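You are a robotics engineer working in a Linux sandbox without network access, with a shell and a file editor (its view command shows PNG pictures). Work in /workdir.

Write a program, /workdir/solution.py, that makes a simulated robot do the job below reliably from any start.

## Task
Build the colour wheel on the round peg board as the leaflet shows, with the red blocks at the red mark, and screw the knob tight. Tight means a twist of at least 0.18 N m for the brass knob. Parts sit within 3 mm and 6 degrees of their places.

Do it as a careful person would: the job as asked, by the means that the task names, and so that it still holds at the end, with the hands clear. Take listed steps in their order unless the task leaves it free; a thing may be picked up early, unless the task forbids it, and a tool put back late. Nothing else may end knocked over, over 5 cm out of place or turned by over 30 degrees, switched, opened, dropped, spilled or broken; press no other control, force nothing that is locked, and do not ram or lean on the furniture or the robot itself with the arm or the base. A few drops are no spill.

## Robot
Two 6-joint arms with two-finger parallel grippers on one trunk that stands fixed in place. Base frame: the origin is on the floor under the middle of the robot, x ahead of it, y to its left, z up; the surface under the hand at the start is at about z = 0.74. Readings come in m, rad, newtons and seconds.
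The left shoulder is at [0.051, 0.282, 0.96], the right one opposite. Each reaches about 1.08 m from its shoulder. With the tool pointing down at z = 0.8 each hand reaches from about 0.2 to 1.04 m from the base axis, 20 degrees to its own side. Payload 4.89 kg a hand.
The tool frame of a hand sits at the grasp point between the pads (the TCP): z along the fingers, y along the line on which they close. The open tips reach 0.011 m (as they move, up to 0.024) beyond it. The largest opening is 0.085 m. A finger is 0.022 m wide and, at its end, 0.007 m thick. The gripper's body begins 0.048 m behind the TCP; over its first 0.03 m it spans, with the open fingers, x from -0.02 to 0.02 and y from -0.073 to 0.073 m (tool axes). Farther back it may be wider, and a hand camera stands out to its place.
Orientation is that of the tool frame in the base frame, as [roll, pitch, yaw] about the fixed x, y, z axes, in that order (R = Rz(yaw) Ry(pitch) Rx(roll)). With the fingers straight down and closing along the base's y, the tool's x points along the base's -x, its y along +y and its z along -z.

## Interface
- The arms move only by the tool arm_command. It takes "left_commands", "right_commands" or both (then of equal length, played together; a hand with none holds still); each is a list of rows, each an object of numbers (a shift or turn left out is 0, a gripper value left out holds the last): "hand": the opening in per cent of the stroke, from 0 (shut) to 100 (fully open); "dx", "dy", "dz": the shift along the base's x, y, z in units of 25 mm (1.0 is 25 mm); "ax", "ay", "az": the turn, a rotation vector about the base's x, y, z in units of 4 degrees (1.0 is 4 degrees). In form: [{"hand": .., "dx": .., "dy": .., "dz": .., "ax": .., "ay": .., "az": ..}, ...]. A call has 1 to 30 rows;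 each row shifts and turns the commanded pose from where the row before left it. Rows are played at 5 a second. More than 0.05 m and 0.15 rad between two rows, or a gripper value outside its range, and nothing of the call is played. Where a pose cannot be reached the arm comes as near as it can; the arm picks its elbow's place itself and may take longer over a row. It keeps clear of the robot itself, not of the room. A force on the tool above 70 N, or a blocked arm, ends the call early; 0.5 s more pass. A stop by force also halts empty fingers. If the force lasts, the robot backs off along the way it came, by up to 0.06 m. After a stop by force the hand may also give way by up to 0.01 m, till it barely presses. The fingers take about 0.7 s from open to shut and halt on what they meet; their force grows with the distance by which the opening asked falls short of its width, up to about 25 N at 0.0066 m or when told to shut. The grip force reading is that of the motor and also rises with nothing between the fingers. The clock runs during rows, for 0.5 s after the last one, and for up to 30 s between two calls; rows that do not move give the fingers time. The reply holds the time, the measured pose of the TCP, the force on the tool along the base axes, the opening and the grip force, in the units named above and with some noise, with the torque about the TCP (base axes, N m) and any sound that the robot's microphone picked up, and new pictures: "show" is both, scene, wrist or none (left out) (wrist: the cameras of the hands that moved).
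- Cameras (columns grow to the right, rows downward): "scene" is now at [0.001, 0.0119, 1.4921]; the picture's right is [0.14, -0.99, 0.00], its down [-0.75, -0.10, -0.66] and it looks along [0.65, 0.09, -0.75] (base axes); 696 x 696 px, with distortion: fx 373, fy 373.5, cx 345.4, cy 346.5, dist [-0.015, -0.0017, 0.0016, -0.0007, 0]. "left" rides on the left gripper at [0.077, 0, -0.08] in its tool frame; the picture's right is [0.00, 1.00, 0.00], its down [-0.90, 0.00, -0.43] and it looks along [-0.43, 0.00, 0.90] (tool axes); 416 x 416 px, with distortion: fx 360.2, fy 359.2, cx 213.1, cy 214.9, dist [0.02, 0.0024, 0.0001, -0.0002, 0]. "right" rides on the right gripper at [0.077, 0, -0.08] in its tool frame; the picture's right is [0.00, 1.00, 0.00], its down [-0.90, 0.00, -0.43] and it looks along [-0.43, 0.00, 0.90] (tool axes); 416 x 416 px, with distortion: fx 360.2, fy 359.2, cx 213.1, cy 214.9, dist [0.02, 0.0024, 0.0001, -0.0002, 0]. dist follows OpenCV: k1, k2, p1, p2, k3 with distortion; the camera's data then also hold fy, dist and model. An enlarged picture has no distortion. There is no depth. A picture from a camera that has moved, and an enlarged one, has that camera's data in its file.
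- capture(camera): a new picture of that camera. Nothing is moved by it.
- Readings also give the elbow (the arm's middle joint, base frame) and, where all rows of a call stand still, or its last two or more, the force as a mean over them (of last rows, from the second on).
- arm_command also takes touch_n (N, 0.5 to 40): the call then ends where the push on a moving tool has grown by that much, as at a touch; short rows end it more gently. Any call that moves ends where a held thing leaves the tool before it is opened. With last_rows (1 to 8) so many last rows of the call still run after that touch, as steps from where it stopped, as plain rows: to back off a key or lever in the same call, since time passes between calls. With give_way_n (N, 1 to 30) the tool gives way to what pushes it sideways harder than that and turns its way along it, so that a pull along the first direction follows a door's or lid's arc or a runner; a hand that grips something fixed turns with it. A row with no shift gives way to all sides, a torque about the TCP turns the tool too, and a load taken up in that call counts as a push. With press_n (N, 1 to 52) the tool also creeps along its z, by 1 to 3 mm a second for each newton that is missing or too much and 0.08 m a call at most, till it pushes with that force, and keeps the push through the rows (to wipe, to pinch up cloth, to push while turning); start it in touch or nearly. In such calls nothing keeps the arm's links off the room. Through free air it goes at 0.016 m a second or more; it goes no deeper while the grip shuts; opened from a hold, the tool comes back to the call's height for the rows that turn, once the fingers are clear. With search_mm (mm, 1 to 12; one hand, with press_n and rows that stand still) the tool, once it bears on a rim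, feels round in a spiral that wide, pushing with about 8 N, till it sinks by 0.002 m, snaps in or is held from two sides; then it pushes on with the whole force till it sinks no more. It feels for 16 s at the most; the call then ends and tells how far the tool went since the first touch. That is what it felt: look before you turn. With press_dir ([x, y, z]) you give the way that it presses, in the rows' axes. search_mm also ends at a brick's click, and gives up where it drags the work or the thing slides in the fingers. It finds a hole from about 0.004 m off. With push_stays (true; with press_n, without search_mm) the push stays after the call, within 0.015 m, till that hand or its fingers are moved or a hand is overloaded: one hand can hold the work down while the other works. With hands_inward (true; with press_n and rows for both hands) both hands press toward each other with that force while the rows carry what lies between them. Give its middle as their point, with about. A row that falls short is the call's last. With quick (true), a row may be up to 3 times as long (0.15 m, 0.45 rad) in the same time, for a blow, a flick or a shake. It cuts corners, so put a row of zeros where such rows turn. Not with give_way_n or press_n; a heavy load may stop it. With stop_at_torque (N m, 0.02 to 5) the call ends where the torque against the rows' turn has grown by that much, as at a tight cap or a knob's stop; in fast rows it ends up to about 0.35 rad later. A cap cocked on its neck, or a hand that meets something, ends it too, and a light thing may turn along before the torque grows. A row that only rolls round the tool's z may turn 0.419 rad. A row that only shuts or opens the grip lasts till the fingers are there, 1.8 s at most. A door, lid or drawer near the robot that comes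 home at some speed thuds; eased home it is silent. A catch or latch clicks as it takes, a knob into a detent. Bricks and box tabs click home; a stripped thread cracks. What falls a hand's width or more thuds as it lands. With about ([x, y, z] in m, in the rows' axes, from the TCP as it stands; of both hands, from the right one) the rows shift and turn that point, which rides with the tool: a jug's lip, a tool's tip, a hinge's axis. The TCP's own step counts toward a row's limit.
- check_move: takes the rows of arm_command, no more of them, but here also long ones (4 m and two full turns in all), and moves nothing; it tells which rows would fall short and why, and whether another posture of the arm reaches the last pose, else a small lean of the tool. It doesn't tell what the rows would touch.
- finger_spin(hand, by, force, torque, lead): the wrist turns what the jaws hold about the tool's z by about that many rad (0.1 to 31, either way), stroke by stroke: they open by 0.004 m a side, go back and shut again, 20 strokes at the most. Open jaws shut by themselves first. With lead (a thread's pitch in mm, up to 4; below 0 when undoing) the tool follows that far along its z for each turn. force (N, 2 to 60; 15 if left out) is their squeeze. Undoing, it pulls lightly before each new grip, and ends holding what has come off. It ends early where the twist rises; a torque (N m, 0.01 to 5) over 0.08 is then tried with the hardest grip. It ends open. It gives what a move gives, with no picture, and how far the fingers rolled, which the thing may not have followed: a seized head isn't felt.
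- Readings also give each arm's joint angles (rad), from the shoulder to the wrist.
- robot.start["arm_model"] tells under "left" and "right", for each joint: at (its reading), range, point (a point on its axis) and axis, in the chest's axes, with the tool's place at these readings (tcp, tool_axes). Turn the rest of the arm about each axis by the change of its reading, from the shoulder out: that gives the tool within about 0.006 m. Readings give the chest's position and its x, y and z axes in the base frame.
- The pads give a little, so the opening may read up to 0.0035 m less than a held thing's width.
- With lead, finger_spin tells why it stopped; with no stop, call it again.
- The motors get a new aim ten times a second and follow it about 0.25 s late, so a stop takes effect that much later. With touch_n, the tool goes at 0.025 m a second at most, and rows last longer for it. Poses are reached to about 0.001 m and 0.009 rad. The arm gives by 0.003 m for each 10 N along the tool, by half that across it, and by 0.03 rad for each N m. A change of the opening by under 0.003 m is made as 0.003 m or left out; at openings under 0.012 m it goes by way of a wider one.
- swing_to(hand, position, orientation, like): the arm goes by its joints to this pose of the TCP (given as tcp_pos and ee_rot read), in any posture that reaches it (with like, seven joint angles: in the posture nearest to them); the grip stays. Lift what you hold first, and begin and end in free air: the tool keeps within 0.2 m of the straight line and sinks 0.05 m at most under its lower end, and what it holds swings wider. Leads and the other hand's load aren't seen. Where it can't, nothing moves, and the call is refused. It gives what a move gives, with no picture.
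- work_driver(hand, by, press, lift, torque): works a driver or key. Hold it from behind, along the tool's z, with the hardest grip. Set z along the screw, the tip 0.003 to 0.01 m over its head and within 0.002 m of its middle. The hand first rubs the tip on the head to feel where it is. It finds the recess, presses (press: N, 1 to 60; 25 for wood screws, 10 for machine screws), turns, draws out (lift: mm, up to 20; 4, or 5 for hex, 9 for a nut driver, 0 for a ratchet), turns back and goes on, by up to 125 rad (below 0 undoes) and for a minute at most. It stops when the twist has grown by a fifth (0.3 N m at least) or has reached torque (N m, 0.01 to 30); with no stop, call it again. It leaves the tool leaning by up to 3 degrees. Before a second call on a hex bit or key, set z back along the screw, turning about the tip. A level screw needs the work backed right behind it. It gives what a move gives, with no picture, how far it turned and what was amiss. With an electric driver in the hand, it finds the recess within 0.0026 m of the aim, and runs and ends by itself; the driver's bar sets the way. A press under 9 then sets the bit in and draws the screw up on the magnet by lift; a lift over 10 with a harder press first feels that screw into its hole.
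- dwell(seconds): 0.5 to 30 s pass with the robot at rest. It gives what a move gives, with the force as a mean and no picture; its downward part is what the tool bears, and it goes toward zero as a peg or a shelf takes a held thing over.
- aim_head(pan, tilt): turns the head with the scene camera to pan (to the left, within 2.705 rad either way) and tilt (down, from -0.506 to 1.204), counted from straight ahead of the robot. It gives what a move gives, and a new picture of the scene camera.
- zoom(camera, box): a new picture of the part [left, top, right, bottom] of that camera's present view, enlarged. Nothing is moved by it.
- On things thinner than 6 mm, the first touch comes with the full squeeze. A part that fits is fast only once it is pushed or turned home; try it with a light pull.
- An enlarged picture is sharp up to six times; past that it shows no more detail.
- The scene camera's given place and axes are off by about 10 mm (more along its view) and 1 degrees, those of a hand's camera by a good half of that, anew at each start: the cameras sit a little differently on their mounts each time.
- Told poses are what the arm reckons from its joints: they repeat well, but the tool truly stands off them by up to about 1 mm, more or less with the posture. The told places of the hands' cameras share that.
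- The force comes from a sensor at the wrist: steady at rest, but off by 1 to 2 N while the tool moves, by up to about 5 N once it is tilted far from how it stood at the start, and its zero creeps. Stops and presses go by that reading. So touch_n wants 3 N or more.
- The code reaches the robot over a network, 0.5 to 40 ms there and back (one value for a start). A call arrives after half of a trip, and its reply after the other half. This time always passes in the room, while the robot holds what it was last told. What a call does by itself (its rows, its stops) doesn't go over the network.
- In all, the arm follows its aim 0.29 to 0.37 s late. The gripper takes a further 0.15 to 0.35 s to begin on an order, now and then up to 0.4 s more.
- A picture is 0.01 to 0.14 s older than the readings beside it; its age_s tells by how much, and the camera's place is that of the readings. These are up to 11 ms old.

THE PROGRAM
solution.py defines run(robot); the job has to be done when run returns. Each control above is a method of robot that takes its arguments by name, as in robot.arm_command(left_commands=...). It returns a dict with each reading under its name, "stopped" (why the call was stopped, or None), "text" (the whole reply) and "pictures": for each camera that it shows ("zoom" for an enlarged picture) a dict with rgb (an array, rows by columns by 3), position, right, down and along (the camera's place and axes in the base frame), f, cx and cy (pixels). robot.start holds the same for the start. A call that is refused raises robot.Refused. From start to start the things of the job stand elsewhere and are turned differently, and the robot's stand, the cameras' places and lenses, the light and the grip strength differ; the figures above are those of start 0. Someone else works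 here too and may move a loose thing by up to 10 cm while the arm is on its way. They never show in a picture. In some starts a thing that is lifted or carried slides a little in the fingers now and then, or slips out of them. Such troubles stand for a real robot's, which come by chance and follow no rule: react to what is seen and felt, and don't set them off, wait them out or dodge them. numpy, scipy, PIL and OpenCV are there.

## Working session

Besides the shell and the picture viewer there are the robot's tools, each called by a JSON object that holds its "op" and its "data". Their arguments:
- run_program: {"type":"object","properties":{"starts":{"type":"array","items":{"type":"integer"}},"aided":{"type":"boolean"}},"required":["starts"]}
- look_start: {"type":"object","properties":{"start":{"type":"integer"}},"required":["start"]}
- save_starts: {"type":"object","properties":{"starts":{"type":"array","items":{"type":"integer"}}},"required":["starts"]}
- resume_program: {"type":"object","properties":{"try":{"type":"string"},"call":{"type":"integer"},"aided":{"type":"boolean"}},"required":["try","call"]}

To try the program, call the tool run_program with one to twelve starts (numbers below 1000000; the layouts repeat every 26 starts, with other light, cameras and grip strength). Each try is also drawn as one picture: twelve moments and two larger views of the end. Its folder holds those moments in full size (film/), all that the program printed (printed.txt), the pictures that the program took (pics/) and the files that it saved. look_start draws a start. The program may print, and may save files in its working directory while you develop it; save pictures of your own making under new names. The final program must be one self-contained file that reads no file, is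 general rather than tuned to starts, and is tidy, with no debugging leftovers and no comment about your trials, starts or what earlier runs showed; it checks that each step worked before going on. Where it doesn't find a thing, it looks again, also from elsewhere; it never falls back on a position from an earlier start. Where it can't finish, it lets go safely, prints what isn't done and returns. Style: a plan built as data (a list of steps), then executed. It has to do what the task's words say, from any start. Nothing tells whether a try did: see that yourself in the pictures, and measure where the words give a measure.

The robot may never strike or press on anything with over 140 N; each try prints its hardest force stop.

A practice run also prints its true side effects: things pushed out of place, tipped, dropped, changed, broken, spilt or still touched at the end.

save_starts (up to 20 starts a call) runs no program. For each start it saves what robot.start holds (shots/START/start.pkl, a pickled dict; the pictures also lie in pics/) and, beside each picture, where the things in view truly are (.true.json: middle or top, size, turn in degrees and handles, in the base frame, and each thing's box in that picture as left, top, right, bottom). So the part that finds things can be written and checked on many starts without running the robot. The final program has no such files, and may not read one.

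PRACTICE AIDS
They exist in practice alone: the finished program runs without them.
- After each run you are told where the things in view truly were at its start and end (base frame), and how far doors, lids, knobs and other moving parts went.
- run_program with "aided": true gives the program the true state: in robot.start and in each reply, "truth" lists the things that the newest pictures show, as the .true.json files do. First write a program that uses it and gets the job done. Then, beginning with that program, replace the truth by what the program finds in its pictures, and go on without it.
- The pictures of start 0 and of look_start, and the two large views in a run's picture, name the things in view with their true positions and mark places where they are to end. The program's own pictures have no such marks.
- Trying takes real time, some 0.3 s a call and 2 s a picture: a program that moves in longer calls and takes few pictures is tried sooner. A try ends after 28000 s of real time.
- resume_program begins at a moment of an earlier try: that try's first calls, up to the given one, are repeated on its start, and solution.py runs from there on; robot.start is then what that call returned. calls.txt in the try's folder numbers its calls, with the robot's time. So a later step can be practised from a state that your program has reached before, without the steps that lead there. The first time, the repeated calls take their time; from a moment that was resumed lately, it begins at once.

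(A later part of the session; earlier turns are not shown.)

```bash
cd /workdir/runs/008_start0; ls; cat log.txt | cut -c1-420
```

```text
calls.txt
film
film.png
log.txt
pics
printed.txt
solution.py
state_107.pkl
state_120.pkl
state_138.pkl
state_151.pkl
state_174.pkl
state_192.pkl
state_206.pkl
state_219.pkl
state_232.pkl
state_246.pkl
state_259.pkl
state_273.pkl
state_287.pkl
state_300.pkl
state_328.pkl
state_342.pkl
state_356.pkl
state_369.pkl
state_383.pkl
state_396.pkl
state_68.pkl
state_81.pkl
state_94.pkl
views.pkl
[20 22s] CAL left [-3.65  1.25 -2.17] mm [-0.26  0.38 -0.42] deg board [853.56 179.02 759.55] -178.13 sup 0.78
[35 42s] CAL right [-1.84  1.25 -3.94] mm [-0.2   0.2   0.24] deg board [852.91 179.   760.13] -178.22 sup 0.81
[68 77s] TAKE deep red block [642.34 291.13 739.55] left lean 15 w 36 to [0.77 0.18]
[76 91s]   hold [ 0.05  0.01 -0.21] mm [-0.81  0.11 -0.02] deg gap 0.0363 sup 0.98
[76 91s]   board True [-0.63 -0.15 -0.67] mm [ 0.    0.   -0.05] deg sup 0.79 n 257
[78 95s]   insert 0.2 mm F [0.3, 0.6, 1.8] aim-tool [ 0.23  0.1  -0.15] mm [ 0.23  0.18 -0.21] deg
[81 98s]   board True [ 0.28 -0.22 -0.04] mm [0.   0.   0.08] deg sup 0.82 n 494
[81 98s]   seat deep red block 1.26 sup 1.00 n 103 [-0.14 -0.21 -0.5   0.79 -1.27  0.15]
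[81 98s] TAKE deep orange block [735.26 362.81 739.55] left lean 15 w 36 to [0.8  0.12]
[89 108s]   hold [-0.11 -0.08 -0.78] mm [-0.15 -0.07 -0.03] deg gap 0.0363 sup 0.98
[89 108s]   board True [ 0.31 -0.08  0.37] mm [0.   0.   0.09] deg sup 0.84 n 322
[91 112s]   insert -0.4 mm F [0.5, 1.6, 0.8] aim-tool [-0.1  -0.01  0.42] mm [-0.31 -0.14  0.11] deg
[94 115s]   board True [-0.03  0.3  -0.19] mm [ 0.    0.   -0.04] deg sup 0.79 n 465
[94 115s]   seat deep orange block 0.48 sup 1.00 n 103 [-0.1   0.08 -0.03 -0.04 -1.36 -0.11]
[94 115s] TAKE deep yellow block [928.44 498.81 739.55] left lean 15 w 36 to [0.86 0.1 ]
[102 127s]   hold [-0.34 -0.29 -0.34] mm [-0.48  0.11  0.27] deg gap 0.0363 sup 0.90
[102 127s]   board True [-0.49  0.42 -0.39] mm [0.   0.   0.02] deg sup 0.74 n 213
[104 131s]   insert 0.1 mm F [-0.6, 0.0, 1.2] aim-tool [ 0.1  -0.08 -0.12] mm [ 0.28  0.03 -0.18] deg
[107 134s]   board True [ 0.12 -0.06  0.1 ] mm [ 0.    0.   -0.05] deg sup 0.78 n 407
[107 134s]   seat deep yellow block 2.89 sup 1.00 n 103 [-0.05  0.12  1.81 -1.19 -0.74  0.64]
[107 134s] TAKE deep green block [840.79 369.28 739.55] left lean 15 w 36 to [0.91 0.12]
[115 146s]   hold [-0.23 -0.04 -0.75] mm [-0.53  0.05  0.19] deg gap 0.0363 sup 0.96
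[115 146s]   board True [-0.25  0.05 -0.06] mm [0.   0.   0.01] deg sup 0.74 n 209
[117 150s]   insert -0.0 mm F [0.2, 0.4, 0.3] aim-tool [ 0.38 -0.27  0.11] mm [-0.13 -0.13 -0.16] deg
[120 153s]   board True [ 0.14 -0.18  0.15] mm [0.   0.   0.05] deg sup 0.79 n 418
[120 153s]   seat deep green block 2.27 sup 0.99 n 102 [-0.03 -0.08  1.54 -0.92 -0.24 -0.04]
[120 153s] TAKE deep teal block [830.42 510.74 739.55] left lean -15 w 36 to [0.94 0.18]
[128 164s]   hold [ 0.23 -1.25 -0.88] mm [ 0.52 -0.09  0.01] deg gap 0.0363 sup 0.81
[128 164s]   board True [-0.69  0.46  0.23] mm [ 0.    0.   -0.05] deg sup 0.79 n 245
[130 166s] STOP arm_command stopped in row 9 (left hand): the force on the tool changed by as much as was asked; the commanded pose now lies on the row's line, as far along as the tool got
[130 168s]   insert 5.6 mm F [-0.1, -0.9, -0.3] aim-tool [0. 0. 0.] mm [ 0. -0.  0.] deg
[133 170s]   hold [-0.01  0.37 -0.03] mm [ 0.09 -0.06  0.03] deg gap 0.0363 sup 0.86
[133 170s]   board True [ 0.44 -0.18 -0.38] mm [ 0.    0.   -0.02] deg sup 0.80 n 244
[135 174s]   insert -0.3 mm F [0.0, -1.0, -0.7] aim-tool [-0.51  0.15  0.4 ] mm [-0.29  0.09 -0.03] deg
[138 177s]   board True [-0.02 -0.28 -0.32] mm [ 0.    0.   -0.01] deg sup 0.76 n 399
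[138 177s]   seat deep teal block 1.2 sup 0.89 n 124 [ 0.08 -0.03 -0.26 -1.08  0.54 -0.13]
[138 177s] TAKE deep blue block [669.99 537.5  739.55] left lean -15 w 36 to [0.91 0.24]
[146 188s]   hold [-0.23 -1.2  -0.24] mm [0.47 0.02 0.23] deg gap 0.0363 sup 0.94
[146 188s]   board True [-0.08  0.22  0.46] mm [0.   0.   0.03] deg sup 0.78 n 245
[148 192s]   insert 0.1 mm F [-0.5, -1.3, -0.9] aim-tool [ 0.07 -0.19 -0.08] mm [-0.1  -0.16  0.02] deg
[151 195s]   board True [-0.13 -0.34 -0.25] mm [0.   0.   0.04] deg sup 0.78 n 405
[151 195s]   seat deep blue block 1.19 sup 0.87 n 122 [ 0.03  0.05 -0.37 -0.86  0.64 -0.06]
[151 195s] TAKE deep purple block [656.37 409.37 739.55] left lean 15 w 36 to [0.85 0.26]
[159 207s]   hold [-0.43  0.32  0.33] mm [2.13 0.07 0.45] deg gap 0.0363 sup 0.91
[159 207s]   board True [0.37 0.23 0.25] mm [ 0.    0.   -0.09] deg sup 0.83 n 214
[161 209s] STOP arm_command stopped in row 9 (left hand): the force on the tool changed by as much as was asked; the commanded pose now lies on the row's line, as far along as the tool got
[161 211s]   insert 7.0 mm F [0.5, -0.2, 0.6] aim-tool [0. 0. 0.] mm [ 0.  0. -0.] deg
[164 213s]   hold [ 0.16  0.07 -0.11] mm [0.17 0.   0.08] deg gap 0.0363 sup 0.91
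[164 213s]   board True [-0.23 -0.11 -0.19] mm [ 0.    0.   -0.06] deg sup 0.85 n 212
[166 214s] STOP arm_command stopped in row 9 (left hand): the force on the tool changed by as much as was asked; the commanded pose now lies on the row's line, as far along as the tool got
[166 217s]   insert 7.4 mm F [0.7, -0.2, 0.4] aim-tool [ 0. -0.  0.] mm [-0.  0.  0.] deg
[169 219s]   hold [ 0.19 -0.12 -0.1 ] mm [-0.03 -0.    0.01] deg gap 0.0363 sup 0.94
[169 219s]   board True [-0.02 -0.19 -0.16] mm [0.   0.   0.02] deg sup 0.85 n 212
[171 223s]   astray left [ 0.25 -0.36 -1.92] mm [-0.17  0.14 -0.17] deg slack 56
[171 223s]   insert 1.9 mm F [1.5, -1.5, 4.9] aim-tool [ 0.25 -0.36 -1.92] mm [-0.17  0.14 -0.17] deg
[172 225s]   astray left [ 0.25 -0.36 -1.92] mm [-0.06  0.14 -0.17] deg slack 56
[174 226s]   board True [ 0.05 -0.26 -0.04] mm [0.   0.   0.06] deg sup 0.81 n 392
[174 226s]   seat deep purple block 2.94 sup 1.00 n 103 [-0.01  0.28  1.84 -1.53 -0.05 -0.35]
[174 226s] TAKE deep pink block [966.26 405.83 739.55] left lean -15 w 36 to [0.79 0.24]
[182 238s]   hold [ 0.06  0.08 -0.22] mm [-0.13 -0.05 -0.01] deg gap 0.0363 sup 0.98
[182 238s]   board True [0.07 0.08 0.19] mm [ 0.    0.   -0.02] deg sup 0.81 n 210
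[184 239s] STOP arm_command stopped in row 9 (left hand): the force on the tool changed by as much as was asked; the commanded pose now lies on the row's line, as far along as the tool got
[184 242s]   insert 6.2 mm F [0.5, -0.9, -1.7] aim-tool [-0. -0.  0.] mm [-0.  0. -0.] deg
[187 244s]   hold [ 0.05 -0.13  0.1 ] mm [ 0.15 -0.    0.  ] deg gap 0.0363 sup 0.96
[187 244s]   board True [0.05 0.09 0.3 ] mm [ 0.    0.   -0.07] deg sup 0.81 n 215
[189 248s]   insert 0.1 mm F [-1.3, -3.2, 1.4] aim-tool [-0.3   0.16 -0.05] mm [ 0.12 -0.19  0.23] deg
[192 251s]   board True [-0.02 -0.15 -0.25] mm [0.   0.   0.06] deg sup 0.76 n 381
[192 251s]   seat deep pink block 0.48 sup 0.98 n 112 [ 0.1  -0.15  0.17  0.49  0.11 -0.34]
[192 251s] TAKE pale red block [ 979.47 -135.64  739.55] right lean 25 w 46 to [ 0.93 -0.13]
[201 265s]   hold [ 0.93 -0.11 -0.86] mm [-0.42 -1.31  0.05] deg gap 0.0462 sup 1.00
[206 270s] TAKE pale red block [ 929.96 -135.63  739.55] right lean 35 w 32 to [0.81 0.18]
[214 284s]   hold [ 0.09 -0.22  0.39] mm [-0.23 -0.01 -0.05] deg gap 0.0318 sup 0.90
[214 284s]   board True [0.63 0.24 0.61] mm [ 0.    0.   -0.25] deg sup 0.83 n 375
[216 289s]   insert 0.2 mm F [1.5, -2.2, 1.4] aim-tool [ 0.21  0.22 -0.03] mm [ 0.13  0.11 -0.  ] deg
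[219 292s]   board True [-0.01  0.25 -0.01] mm [0.   0.   0.12] deg sup 0.84 n 601
[219 292s]   seat pale red block 0.8 sup 1.00 n 103 [ 0.01 -0.01  0.53  0.68  0.45 -0.51]
[219 292s] TAKE pale orange block [986.14 -43.99 739.55] right lean 35 w 32 to [ 0.8  -0.01]
[227 303s]   hold [-0.    0.25  0.12] mm [ 0.17 -0.01  0.13] deg gap 0.0318 sup 1.00
[232 309s] TAKE pale orange block [794.4  -14.7  739.55] left lean 35 w 32 to [0.82 0.15]
[241 328s]   hold [-0.33 -0.58 -0.77] mm [-0.87  0.02  0.08] deg gap 0.0318 sup 0.89
[241 328s]   board True [-0.7  -0.22 -0.41] mm [0.   0.   0.21] deg sup 0.73 n 285
[243 333s]   insert -0.1 mm F [-0.9, -2.1, -1.3] aim-tool [-0.05  0.14  0.16] mm [0.1  0.1  0.15] deg
[246 336s]   board True [ 0.15 -0.06 -0.14] mm [ 0.    0.   -0.03] deg sup 0.74 n 451
[246 336s]   seat pale orange block 2.02 sup 0.92 n 82 [ 0.02  0.08  1.84  0.43  0.03 -0.03]
[246 336s] TAKE pale yellow block [ 639.27 -120.17  739.55] left lean -35 w 32 to [0.86 0.13]
[254 349s]   hold [ 0.23  0.55 -0.35] mm [-0.77 -0.24  0.27] deg gap 0.0318 sup 0.99
[254 349s]   board True [-0.18  0.76 -0.1 ] mm [ 0.    0.   -0.06] deg sup 0.80 n 266
[256 354s]   insert 0.1 mm F [-0.6, -0.8, 0.4] aim-tool [-0.04 -0.14 -0.1 ] mm [-0.12  0.2  -0.25] deg
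[259 357s]   board True [-0.17 -0.25 -0.13] mm [ 0.    0.   -0.03] deg sup 0.85 n 432
[259 357s]   seat pale yellow block 0.73 sup 1.00 n 81 [ 0.14 -0.06  0.36  0.74  0.78  0.4 ]
[259 357s] TAKE pale green block [ 835.04 -115.25  739.55] right lean 35 w 32 to [0.89 0.15]
[263 364s]   astray right [ 0.6  -1.41 -0.39] mm [-0.17 -0.11 -0.05] deg slack 189
[268 371s]   hold [ 0.09 -0.11 -0.5 ] mm [ 0.22 -0.    0.05] deg gap 0.0318 sup 0.76
[268 371s]   board True [ 0.61 -0.28  0.91] mm [0.   0.   0.05] deg sup 0.81 n 360
[270 376s]   insert 0.6 mm F [2.2, -3.1, 2.4] aim-tool [ 0.39  0.46 -0.49] mm [ 0.29 -0.18 -0.02] deg
[273 379s]   board True [ 0.09  0.31 -0.09] mm [ 0.    0.   -0.06] deg sup 0.86 n 496
[273 379s]   seat pale green block 1.37 sup 0.78 n 62 [ 0.08 -0.03  0.98  0.78  0.81  0.25]
[273 379s] TAKE pale teal block [877.55 -11.42 739.55] left lean 35 w 32 to [0.9  0.18]
[282 395s]   hold [-0.09 -0.29 -0.24] mm [ 0.02  0.   -0.04] deg gap 0.0318 sup 1.00
[282 395s]   board True [-0.5  -0.03 -0.36] mm [ 0.    0.   -0.04] deg sup 0.91 n 261
[284 400s]   insert -0.1 mm F [0.2, -2.0, -1.2] aim-tool [0.26 0.02 0.21] mm [ 0.12 -0.25 -0.  ] deg
[287 403s]   board True [ 0.2   0.02 -0.35] mm [0. 0. 0.] deg sup 0.85 n 408
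[287 403s]   seat pale teal block 0.59 sup 1.00 n 103 [-0.04 -0.19  0.41  0.45  0.05  0.25]
[287 403s] TAKE pale blue block [652.11 134.82 739.55] left lean 35 w 32 to [0.89 0.21]
[295 418s]   hold [-0.35  0.35  0.37] mm [ 0.64  0.01 -0.15] deg gap 0.0318 sup 0.95
[295 418s]   board True [ 0.5  -0.12  0.7 ] mm [0. 0. 0.] deg sup 0.88 n 249
[297 422s]   insert 0.2 mm F [-1.1, -2.0, -1.4] aim-tool [ 0.18 -0.66 -0.  ] mm [-0.13  0.28  0.11] deg
[300 426s]   board True [-0.66 -0.09 -0.12] mm [ 0.    0.   -0.04] deg sup 0.82 n 373
[300 426s]   seat pale blue block 0.66 sup 0.97 n 100 [-0.07  0.08 -0.27  0.45  0.67 -0.03]
[300 426s] TAKE pale purple block [704.53   9.95 739.55] left lean -35 w 32 to [0.85 0.22]
[308 440s]   hold [-0.08 -1.83 -0.27] mm [ 0.51 -0.03  0.08] deg gap 0.0318 sup 1.00
[308 440s]   board True [-0.14  0.1  -0.19] mm [ 0.    0.   -0.16] deg sup 0.89 n 251
[310 444s]   insert -0.2 mm F [-1.5, -0.3, 0.1] aim-tool [-0.59  0.08  0.68] mm [-0.12 -0.01  0.04] deg
[313 447s]   board True [ 0.1  -0.24 -0.45] mm [0.   0.   0.07] deg sup 0.89 n 440
[313 447s]   seat pale purple block 0.45 sup 0.93 n 100 [ 0.    0.08 -0.19 -0.5   0.13  0.57]
[328 463s] TAKE pale pink block [ 823.95 -206.29  739.55] left lean -35 w 32 to [0.82 0.21]
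[337 481s]   hold [-0.24 -2.31 -0.22] mm [0.12 0.04 0.11] deg gap 0.0318 sup 1.00
[337 481s]   board True [-0.29  0.09  0.31] mm [ 0.    0.   -0.04] deg sup 0.93 n 233
[339 485s]   insert -0.1 mm F [-0.2, 0.7, 1.9] aim-tool [-0.3   0.32  0.32] mm [0.24 0.01 0.03] deg
[342 488s]   board True [0.21 0.16 0.14] mm [0.   0.   0.06] deg sup 0.90 n 499
[342 488s]   seat pale pink block 0.34 sup 0.98 n 79 [ 0.07  0.07 -0.23 -0.17  0.12 -0.07]
[342 488s] TAKE black hub [ 875.6  -305.3   739.55] right lean 25 w 56 to [0.85 0.18]
[344 495s]   astray right [-1.39 -0.43  0.88] mm [ 0.14 -0.08 -0.11] deg slack 234
[351 505s]   hold [1.58 0.78 2.65] mm [ 0.18 -0.6   0.  ] deg gap 0.057 sup 1.00
[351 505s]   board True [ 0.66 -0.41  0.71] mm [0.   0.   0.15] deg sup 0.96 n 401
[353 513s]   astray right [ 1.44 -0.28 -1.8 ] mm [ 0.19  0.05 -0.11] deg slack 30
[353 513s]   insert 2.2 mm F [3.2, -0.5, 6.3] aim-tool [ 1.44 -0.28 -1.8 ] mm [ 0.19  0.05 -0.11] deg
[354 516s]   astray right [ 1.38 -0.35 -1.83] mm [ 0.19  0.05 -0.11] deg slack 30
[356 517s]   board True [ 0.13  0.34 -0.4 ] mm [ 0.    0.   -0.32] deg sup 0.98 n 502
[356 517s]   seat black hub 5.36 sup 0.85 n 82 [ 0.01 -0.    5.01 -0.24  0.67  0.04]
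[356 517s] TAKE grey disc [ 900.1  -210.14  739.55] right lean 25 w 48 to [0.85 0.18]
[364 528s]   hold [0.53 0.18 1.07] mm [ 0.48 -0.73 -0.  ] deg gap 0.0481 sup 0.89
[364 528s]   board True [-0.14 -0.07  0.21] mm [0.   0.   0.35] deg sup 0.94 n 377
[366 533s]   insert 0.5 mm F [1.0, -2.7, 2.0] aim-tool [-0.05  0.05 -0.5 ] mm [ 0.02  0.12 -0.06] deg
[369 536s]   board True [ 0.28 -0.   -0.23] mm [ 0.    0.   -0.25] deg sup 0.91 n 538
[369 536s]   seat grey disc 1.58 sup 1.00 n 64 [ 0.15  0.02  1.01 -0.16  1.35 -0.02]
[369 536s] TAKE white disc [ 735.73 -123.47  739.55] left lean 0 w 38 to [0.85 0.18]
[378 552s]   hold [ 0.   -0.48 -0.47] mm [-0.78 -0.18 -0.  ] deg gap 0.0377 sup 0.90
[378 552s]   board True [-0.54 -0.24  0.07] mm [0.   0.   0.26] deg sup 0.87 n 554
[380 556s]   insert 0.6 mm F [0.2, 0.5, 0.7] aim-tool [-1.    0.63 -0.65] mm [0.08 0.06 0.04] deg
[383 559s]   board True [ 0.11  0.24 -0.29] mm [0.   0.   0.03] deg sup 0.88 n 682
[383 559s]   seat white disc 0.41 sup 0.94 n 90 [-0.39 -0.2   0.15  0.36 -0.7  -0.01]
[383 559s] TAKE brass knob [ 728.54 -230.71  739.55] left lean 15 w 26 to [ 0.71 -0.18]
[391 570s]   hold [-0.42 -0.09 -0.19] mm [-1.92  3.35 -0.02] deg gap 0.0255 sup 0.71
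[396 575s] TAKE brass knob [ 705.   -180.    739.55] left lean 0 w 26 to [0.85 0.18]
[404 585s]   hold [-0.14  0.02  0.11] mm [ 0.07 -0.13  0.  ] deg gap 0.0252 sup 0.76
[404 585s]   board True [-0.28 -0.09 -0.18] mm [ 0.    0.   -0.06] deg sup 0.92 n 530
[406 586s] STOP arm_command stopped in row 7 (left hand): the force on the tool changed by as much as was asked; the commanded pose now lies on the row's line, as far along as the tool got
[406 588s]   insert 8.4 mm F [0.9, 0.2, 1.2] aim-tool [ 0.  0. -0.] mm [0. 0. 0.] deg
[407 588s] TEXT ['t: 652.7', 'fingers rolled: 15.882', 'strokes: 6']
[408 653s] TEXT ['t: 718.0', 'fingers rolled: 15.708', 'strokes: 6']
[409 718s] TEXT ['t: 784.0', 'fingers rolled: 11.554', 'strokes: 6']
[410 784s] TEXT ['t: 875.7', 'fingers rolled: 10.734', 'strokes: 10']
[413 878s]   board True [ 0.44  0.19 -0.  ] mm [ 0.    0.   -0.05] deg sup 0.87 n 695
[413 878s]   seat brass knob 1.79 sup 0.47 n 37 [-0.   -0.14  1.6   0.59  0.57 -0.  ]
```

View /workdir/runs/008_start0/film.png

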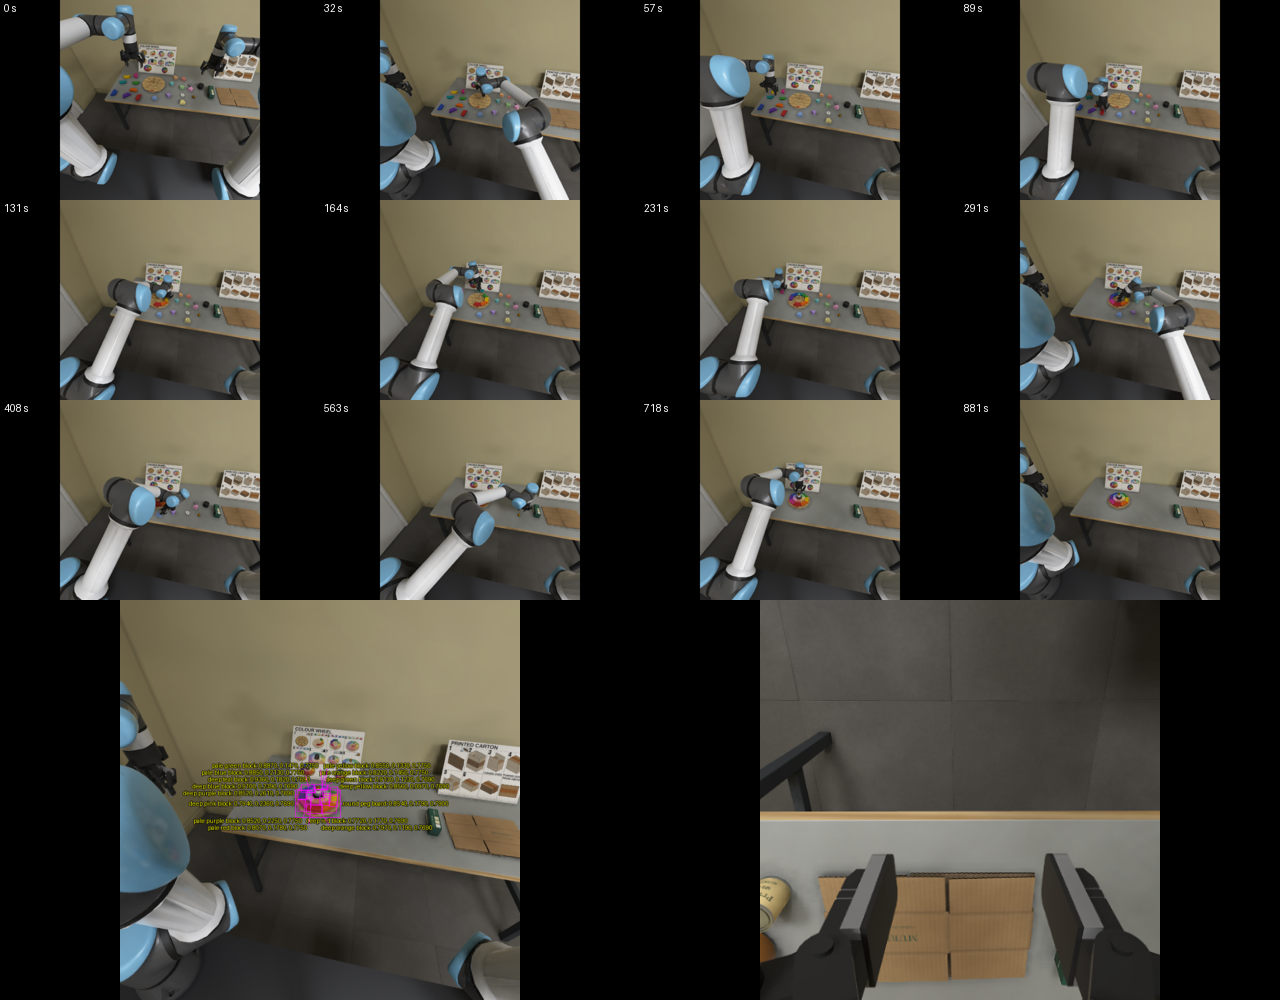

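```bash
cd /workdir/dev; cat common.py rp.py b6.py b4.py
```

```text
import pickle, sys, time, glob, os
for f in sorted(glob.glob('/workdir/dev/p[0-9]_*.py')): exec(compile(open(f).read(),f,'exec'))
np.set_printoptions(precision=2, suppress=True, linewidth=170)
def draw(view,items,scale=2):
    im=cv2.resize(view.rgb.astype(np.uint8),None,fx=scale,fy=scale,interpolation=cv2.INTER_CUBIC)
    for edges,frame,*b in items:
        for p in visible_edges(view,edges,frame,*b)[1]:
            cv2.circle(im,tuple(np.round((p+0.5)*scale-0.5).astype(int).tolist()),0,(0,255,0),-1)
    return im
def show(ims,cols,name='m',s=1):
    ims=list(ims)+[np.zeros_like(ims[0])]*(-len(ims)%cols)
    im=np.vstack([np.hstack(ims[i:i+cols]) for i in range(0,len(ims),cols)])
    cv2.imwrite(f'/workdir/pics/{name}.png',cv2.resize(im[...,::-1],None,fx=s,fy=s,interpolation=cv2.INTER_AREA))
from common import *
def load(run): return pickle.load(open(glob.glob(f'/workdir/runs/{run}*')[0]+'/views.pkl','rb'))
def rebuild(l):
    sn=l['snap']; w=World(); w.level,w.board=sn['level'],sn['board']
    for p,(_,f,z) in zip(w.parts,sn['parts']): p.frame,p.seated=f,z
    if l['cam']=='scene': return w,View(l['pic'],np.eye(4)),None
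    h=l['cam']; s=l['state']; m,white,held,hold,aim=sn['hands'][h=='right']
    tool=pose(s[h+'_tcp_pos'],Rotation.from_euler('xyz',s[h+'_ee_rot']).as_matrix()); gap=s[h+'_finger_gap']
    sc=[(solid,tool@flat(0,0,fingertip(gap),side)@pose((0,gap/2,0))) for solid in FINGER for side in (0,np.pi)]
    v=View(l['pic'],m,sc,white); v.tool,v.gap,v.hold=tool,gap,hold
    return w,v,held and w.named(held)
def label(im,t): cv2.putText(im,t,(4,18),0,0.6,(255,255,0),2); return im
if __name__=='__main__':
    L=load(sys.argv[1]); a,b=int(sys.argv[2]),int(sys.argv[3]); ims=[]; sc=float(sys.argv[5]) if len(sys.argv)>5 else 1
    for i,l in enumerate(L):
        if a<=l['n']<=b and l['cam']!='scene':
            w,v,held=rebuild(l); it=[(s.edges,f) for s,f in w.bodies()]+[(RIM_AND_MARK,w.board)]+([(held.kind.solid.edges,v.tool@v.hold)] if held else [])
            ims.append(label(draw(v,it if len(sys.argv)<7 else [],1),'%d %s'%(l['n'],l['cam'][0])))
    show(ims,int(sys.argv[4]),s=sc)
from common import *
import json
class Rb:
    Refused=KeyError
    def __init__(s,i): s.start=pickle.load(open(f'/workdir/shots/{i}/start.pkl','rb'))
def world_of(i):
    th={}
    for c in ('scene','left','right'):
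        for t in json.load(open(f'../shots/{i}/pics/000_{c}.true.json'))['things']: th[t['name']]=t
    w=World(); b=th['round peg board']; w.board=flat(*b['centre'][:2],.76,(b['yaw']-90)*DEG)
    for p in w.parts:
        if p.name in th: p.frame=flat(*th[p.name]['centre'][:2],.74,(th[p.name]['yaw']+90)*DEG)
    y=b['centre'][1]; x=b['centre'][0]
    w.bare=level_grid((.585,-.5),(1.2,y+.44),.74,.015).reshape(-1,3)
    w.clutter=np.array([(x+.19+dx,y+dy,.74+z) for dx in (0,.02,.05) for dy in np.arange(-.2,.2,.015) for z in np.arange(0,.3,.015)])
    return w
for i in map(int,sys.argv[1:]):
    r=Rb(i); rd=dict(r.start); hands=[Hand(s,r,rd) for s in ('left','right')]; w=world_of(i)
    t=time.time(); sh,bl=board_shift(w,hands,w.board); print('start',i,'shift',sh*1e3,[p.name for p in bl] if sh.any() else '','%.1fs'%(time.time()-t))
    w.board=shifted(w.board,sh); out=[]
    for p in w.parts:
        if p.frame is None:
            p.seated=True; continue
        t=time.time(); pl=Planner(w,hands,p); m=pl.to_seat(p.frame); s=p.name[0]+p.name[5:8]+':'
        ln=lambda m:'%s%+.0f'%(m.hand.side[0],np.degrees(np.arctan2(m.grip.tool[2,0],-m.grip.tool[2,2])))
        if m is None:
            m=pl.to_table()
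            if m is None: s+='NOHANDY'; m=pl.to_table(handy=False)
            if m is None: out.append(s+'FAIL'); p.seated=True; continue
            s+=ln(m)+('*' if m.grip.cost>=3 and m.grip.width>.04 else '')+'(%.2f,%.2f)>'%tuple(m.target[:2,3]); p.frame=m.target; m=Planner(w,hands,p).to_seat(p.frame)
        out.append(s+(ln(m) if m else 'NONE')+(' %.1fs'%(time.time()-t) if time.time()-t>1 else '')); p.seated=True
    print('  ',' '.join(out))
from b2 import *
obs={DEEP:[],PALE:[]}
for st in (0,2,5,8):
    log=pickle.load(open(f'../runs/006_start{st}/log.pkl','rb'))
    M0,B0=pickle.load(open(f'cal{st}calz.pkl','rb'))
    for l in log:
        if l['cam']!='left' or l['tag']=='grip': continue
        v=mk(l,M0); v.white=white(v)
        for p in kit()[:16]:
            for pa in patches(v,p):
                sh,fr=match_outline(v,pa,p.kind.solid,pose((B0[2,3]-.02)*UP))
                if sh>0.85 and in_sight(v,p,fr)>0.9 and looks_like(v,p,fr): obs[p.kind].append((v,fr))
for kind,d0 in ((DEEP,[36,80,18]),(PALE,[32,50,31])):
    print(len(obs[kind]))
    d=np.array(d0,float)
    for it in range(2):
        S=wedge(*d); res=[]
        for v,fr in obs[kind]:
            fr=fit_pose(v,S.edges,fr,(8*MM,8*MM,0,0,0,10*DEG),(7,4,2)).frame; c=v.frame
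            f=fit_edges([(v,S.edges,())],lambda q:[(c,fr@flat(q[0],q[1],0,q[2])@np.diag([1+q[3],1+q[4],1+q[5],1]))],[.003,.003,.05,.05,.05,.1],(3,2,1.5,1.5))
            res.append([*(d*(1+f.values[3:])),f.support])
        res=np.array(res); print(np.median(res,0),np.percentile(res,75,axis=0)-np.percentile(res,25,axis=0)); d=np.median(res,0)[:3]
```

```bash
cd /workdir/runs/008_start0; tail -12 calls.txt | cut -c1-600; cat printed.txt; ls pics | tail; cd ../../dev; python3 rp.py 008 350 414 4 1
```

```text
403 584.6 s arm_command
404 584.6 s capture
405 585.8 s arm_command
406 587.7 s arm_command
407 652.7 s finger_spin
408 718.0 s finger_spin
409 784.0 s finger_spin
410 875.7 s finger_spin
411 877.0 s arm_command
412 878.5 s arm_command
413 878.5 s capture
414 881.3 s arm_command
the deep yellow block does not look seated
the deep purple block does not look seated
the black hub does not look seated
The wheel is built and the knob is tight.
cpu 21 s, robot 881 s, 414 calls
436_left.json
436_left.png
441_left.json
441_left.png
443_left.json
443_left.png
449_left.json
449_left.png
462_left.json
462_left.png
```

View /workdir/pics/m.png

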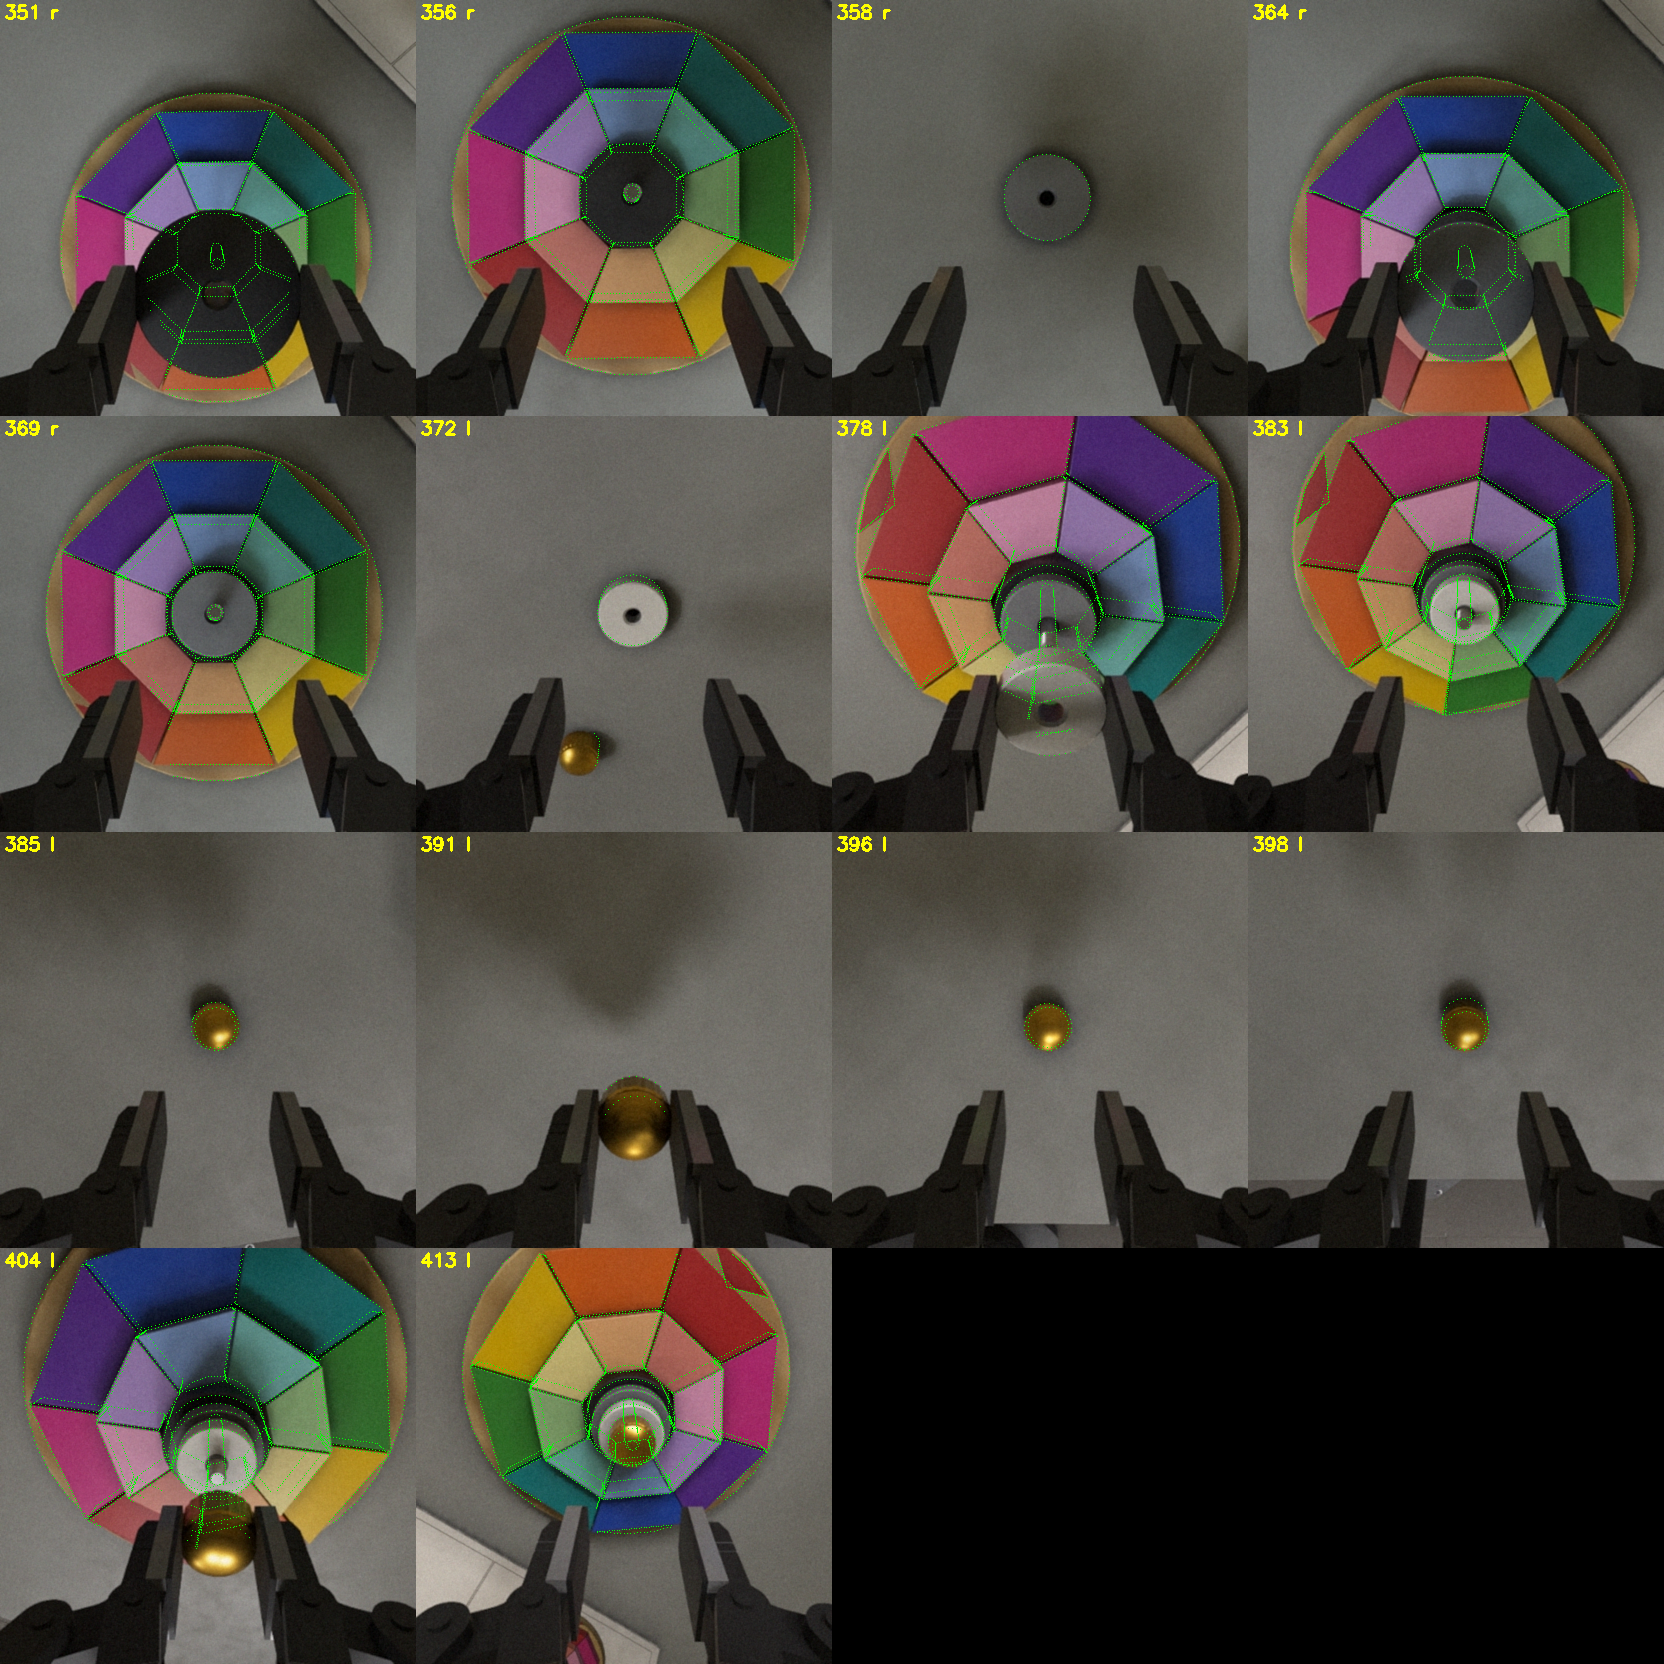

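```bash
cd /workdir; cat > solution.py <<'EOF'
import numpy as np
SKIP=('right_','chest','head','pictures','text','left_elbow','arm_model')
def show(tag,r,full=False):
    print(tag,{k:(np.round(v,4).tolist() if isinstance(v,(list,np.ndarray)) else v) for k,v in r.items() if not k.startswith(SKIP) and (full or k not in('left_gripper_force',))})
    if full: print(r.get('text'))
def run(robot):
    show('start',robot.start)
    for i in range(5):
        r=robot.finger_spin(hand='left',by=31,force=20,torque=0.3,lead=1.25)
        show('spin%d'%i,r,full=i==3)
    r=robot.arm_command(left_commands=[{'hand':0}]); show('shut',r)
    for i in range(6):
        r=robot.arm_command(left_commands=[{'az':-0.5},{},{},{}]); print('turn',r['left_torque'],r['left_force'],r['left_ee_rot'],r['stopped'])
    r=robot.arm_command(left_commands=[{'hand':45}])
    r=robot.arm_command(left_commands=[{'dz':1}]*3)
    robot.capture(camera='left')
EOF
```

```text
(no output)
```

{"op": "resume_program", "data": {"try": "008_start0", "call": 406}}

```text
start 0: the program ran to its end; ended at 927 s after 15 calls; force stops 0; side effects: none; picture: runs/009_start0/film.png
truly, at the start (base frame, m): round peg board middle [0.854, 0.179, 0.79], turned -88.0 degrees; deep red block middle [0.643, 0.291, 0.749], turned 172.0 degrees; deep orange block middle [0.736, 0.362, 0.749], turned 87.0 degrees; deep yellow block middle [0.927, 0.499, 0.749], turned -74.0 degrees; deep green block middle [0.841, 0.369, 0.749], turned -78.0 degrees; deep teal block middle [0.831, 0.511, 0.749], turned -77.0 degrees; deep blue block middle [0.67, 0.537, 0.749], turned -1.0 degrees; deep purple block middle [0.656, 0.41, 0.749], turned 135.0 degrees; deep pink block middle [0.967, 0.405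, 0.749], turned -164.0 degrees; pale red block middle [0.98, -0.136, 0.755], turned 89.0 degrees; pale orange block middle [0.987, -0.044, 0.755], turned -126.0 degrees; pale yellow block middle [0.64, -0.121, 0.755], turned 95.0 degrees; pale green block middle [0.836, -0.115, 0.755], turned -109.0 degrees; pale teal block middle [0.878, -0.012, 0.755], turned -68.0 degrees; pale blue block middle [0.653, 0.135, 0.755], turned 87.0 degrees; pale purple block middle [0.705, 0.01, 0.755], turned -79.0 degrees
truly, at the end (base frame, m): round peg board middle [0.854, 0.179, 0.79], turned -88.0 degrees; deep red block middle [0.772, 0.177, 0.769], turned 92.0 degrees; deep orange block middle [0.797, 0.12, 0.769], turned 137.0 degrees; deep yellow block middle [0.856, 0.097, 0.769], turned -178.0 degrees; deep green block middle [0.913, 0.123, 0.769], turned -133.0 degrees; deep teal block middle [0.936, 0.182, 0.769], turned -89.0 degrees; deep blue block middle [0.91, 0.239, 0.769], turned -43.0 degrees; deep purple block middle [0.852, 0.261, 0.769], turned 2.0 degrees; deep pink block middle [0.794, 0.236, 0.769], turned 46.0 degrees; pale red block middle [0.807, 0.178, 0.775], turned 91.0 degrees; pale orange block middle [0.822, 0.146, 0.775], turned 137.0 degrees; pale yellow block middle [0.855, 0.133, 0.775], turned -178.0 degrees; pale green block middle [0.887, 0.147, 0.775], turned -133.0 degrees; pale teal block middle [0.899, 0.18, 0.775], turned -88.0 degrees; pale blue block middle [0.885, 0.213, 0.775], turned -44.0 degrees; pale purple block middle [0.852, 0.225, 0.775], turned 2.0 degrees
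0389, 'left_joint angles': [0.134, 0.949, 0.0, 0.906, 1.843, 1.58, -0.588], 'fingers rolled': 9.896, 'strokes': 7}
spin3 {'stopped': None, 't': 852.2, 'left_tcp_pos': [0.8534, 0.1791, 0.8531], 'left_ee_rot': [-3.133, 0.007, 0.363], 'left_force': [0.9, 0.6, 0.5], 'left_mean force': [1.3, 0.49, 0.2], 'left_torque': [-0.06, 0.11, 0.02], 'left_finger_gap': 0.0389, 'left_gripper_force': 0.1, 'left_joint angles': [0.134, 0.948, 0.0, 0.915, 1.852, 1.574, -2.644], 'fingers rolled': 14.661, 'strokes': 6}
t: 852.2
left_tcp_pos: [0.8534, 0.1791, 0.8531]
left_ee_rot: [-3.133, 0.007, 0.363]
left_force: [0.9, 0.6, 0.5]
left_mean force: [1.3, 0.49, 0.2]
left_torque: [-0.06, 0.11, 0.02]
left_finger_gap: 0.0389
left_gripper_force: 0.1
left_joint angles: [0.134, 0.948, 0.0, 0.915, 1.852, 1.574, -2.644]
left_elbow: [0.4011, 0.3669, 1.2079]
right_tcp_pos: [0.4207, -0.5804, 1.1004]
right_ee_rot: [-3.14, 0.004, -3.14]
right_force: [-0.2, -0.6, -0.8]
right_mean force: [-0.47, -0.89, -0.58]
right_torque: [0.06, -0.05, 0.0]
right_finger_gap: 0.0536
right_gripper_force: 0.0
right_joint angles: [-0.766, -0.288, 0.0, 1.925, 1.639, 1.571, -0.766]
right_elbow: [-0.0221, -0.3309, 1.3669]
chest position: [0.0, 0.0001, 0.9601]
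chest axes: [[1.0, 0.0, 0.0], [0.0, 1.0, 0.0], [0.0, 0.0, 1.0]]
head pan, tilt: [0.195, 0.716]
fingers rolled: 14.661
strokes: 6
spin4 {'stopped': None, 't': 914.1, 'left_tcp_pos': [0.8534, 0.1791, 0.8522], 'left_ee_rot': [3.142, -0.014, 2.419], 'left_force': [1.0, 0.6, 0.1], 'left_mean force': [1.07, 0.61, 0.23], 'left_torque': [-0.07, 0.16, 0.02], 'left_finger_gap': 0.0389, 'left_joint angles': [0.134, 0.949, 0.0, 0.909, 1.848, 1.578, -0.588], 'fingers rolled': 7.278, 'strokes': 6}
shut {'stopped': None, 't': 915.4, 'left_tcp_pos': [0.8534, 0.1791, 0.8522], 'left_ee_rot': [3.142, -0.014, 2.419], 'left_force': [0.8, 1.2, 0.2], 'left_mean force': [1.09, 0.64, 0.29], 'left_torque': [-0.11, 0.06, 0.04], 'left_finger_gap': 0.0252, 'left_joint angles': [0.134, 0.949, 0.0, 0.909, 1.848, 1.578, -0.588], "left joints allow a turn about the tool's z of": [2.443, -3.491]}
turn [0.02, 0.17, 0.22] [0.4, 0.2, 1.3] [-3.141, -0.014, 2.391] None
turn [0.0, 0.12, 0.25] [0.7, 0.5, 0.1] [-3.138, -0.018, 2.356] None
turn [0.01, 0.08, 0.22] [0.9, 0.4, 0.3] [-3.14, -0.018, 2.321] None
turn [0.06, 0.12, 0.19] [0.6, 0.0, 0.8] [-3.14, -0.017, 2.286] None
turn [0.07, 0.16, 0.15] [0.6, 0.0, 1.1] [-3.14, -0.018, 2.251] None
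turn [-0.05, 0.08, 0.19] [1.1, 0.6, 0.7] [-3.14, -0.017, 2.217] None
```

```bash
cd /workdir/runs/009_start0; head -5 printed.txt | cut -c1-700; ls . pics; tail -16 calls.txt
```

```text
start {'stopped': "stopped in row 7 (left hand): the force on the tool changed by as much as was asked; the commanded pose now lies on the row's line, as far along as the tool got", 't': 587.7, 'left_tcp_pos': [0.8535, 0.1789, 0.8617], 'left_ee_rot': [-3.14, 0.013, 0.559], 'left_force': [0.9, 0.2, 1.2], 'left_torque': [-0.01, 0.1, 0.0], 'left_finger_gap': 0.0252, 'left_joint angles': [0.131, 0.941, 0.0, 0.904, 1.834, 1.564, -2.452], "left joints allow a turn about the tool's z of": [0.524, -5.411], 'stopped in row 7 (left hand)': "the force on the tool changed by as much as was asked; the commanded pose now lies on the row's line, as far along as the tool got"}
spin0 {'stopped': None, 't': 653.3, 'left_tcp_pos': [0.8535, 0.1784, 0.8593], 'left_ee_rot': [-3.131, 0.014, 0.394], 'left_force': [1.0, 0.6, 0.2], 'left_mean force': [0.94, 0.7, 0.31], 'left_torque': [-0.08, 0.15, 0.0], 'left_finger_gap': 0.0389, 'left_joint angles': [0.133, 0.948, 0.0, 0.894, 1.824, 1.573, -2.613], 'fingers rolled': 15.882, 'strokes': 6}
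spin1 {'stopped': None, 't': 718.6, 'left_tcp_pos': [0.8544, 0.1789, 0.8562], 'left_ee_rot': [-3.127, 0.01, 0.402], 'left_force': [0.5, 0.4, 0.7], 'left_mean force': [0.57, 0.35, 0.77], 'left_torque': [-0.03, 0.07, 0.03], 'left_finger_gap': 0.0389, 'left_joint angles': [0.134, 0.951, 0.0, 0.897, 1.833, 1.578, -2.606], 'fingers rolled': 15.708, 'strokes': 6}
spin2 {'stopped': 'the twist at the wrist rose to the torque asked for', 't': 789.9, 'left_tcp_pos': [0.8538, 0.1791, 0.8542], 'left_ee_rot': [3.141, -0.014, 2.417], 'left_force': [0.7, 0.2, 0.5], 'left_mean force': [0.74, 0.4, 0.37], 'left_torque': [0.0, 0.09, 0.02], 'left_finger_gap': 0.0389, 'left_joint angles': [0.134, 0.949, 0.0, 0.906, 1.843, 1.58, -0.588], 'fingers rolled': 9.896, 'strokes': 7}
spin3 {'stopped': None, 't': 852.2, 'left_tcp_pos': [0.8534, 0.1791, 0.8531], 'left_ee_rot': [-3.133, 0.007, 0.363], 'left_force': [0.9, 0.6, 0.5], 'left_mean force': [1.3, 0.49, 0.2], 'left_torque': [-0.06, 0.11, 0.02], 'left_finger_gap': 0.0389, 'left_gripper_force': 0.1, 'left_joint angles': [0.134, 0.948, 0.0, 0.915, 1.852, 1.574, -2.644], 'fingers rolled': 14.661, 'strokes': 6}
.:
calls.txt
film
film.png
pics
printed.txt
solution.py

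pics:
474_left.json
474_left.png
406 587.7 s arm_command
407 653.3 s finger_spin
408 718.6 s finger_spin
409 789.9 s finger_spin
410 852.2 s finger_spin
411 914.1 s finger_spin
412 915.4 s arm_command
413 916.9 s arm_command
414 918.4 s arm_command
415 919.9 s arm_command
416 921.4 s arm_command
417 922.9 s arm_command
418 924.5 s arm_command
419 925.8 s arm_command
420 927.1 s arm_command
421 927.1 s capture
```

```bash
cd /workdir; cat > solution.py <<'EOF'
import numpy as np
def run(robot):
    def tz(n=4):
        rs=[robot.arm_command(left_commands=[{}]) for _ in range(n)]
        return [r['left_torque'][2] for r in rs], rs[-1]
    r=robot.capture(camera='left'); print([ (t['name'],t.get('yaw')) for t in r.get('truth',{}).get('things',[])] if isinstance(r.get('truth'),dict) else str(r.get('truth'))[:100], [t['name'] for t in r['truth'] if 'block' not in t['name']] if isinstance(r.get('truth'),list) else '')
    print('zero',tz(10)[0], [robot.capture(camera='left')['left_torque'][2] for _ in range(3)])
    r=robot.finger_spin(hand='left',by=31,force=8,torque=0.06,lead=1.25); print(r['stopped'],r['t'],r['fingers rolled'],r['strokes'],r['left_tcp_pos'],r['left_joint angles'][-1])
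    j=r['left_joint angles'][-1]
    r=robot.arm_command(left_commands=[{'az':5.5}]*int((j+2.5)/0.384)+[{}])
    r=robot.arm_command(left_commands=[{'hand':0}]); print('shut',r['left_gripper_force'],r['left_finger_gap'],r['left_ee_rot'],r['left_torque'])
    out=[]
    for i in range(30):
        r=robot.arm_command(left_commands=[{'az':-0.75}]); out.append((round(r['left_ee_rot'][2],3),r['left_torque'][2]))
    print(out)
    print('rest',tz(12)[0], r['left_gripper_force'])
    r=robot.arm_command(left_commands=[{'hand':45}])
    print('zero',tz(10)[0])
    for tq in (0.2,0.23,0.26):
        r=robot.finger_spin(hand='left',by=3,force=60,torque=tq); print(tq,r['stopped'],r['t'],r['fingers rolled'],r['strokes'],r['left_tcp_pos'],r['left_joint angles'][-1])
EOF
```

```text
(no output)
```

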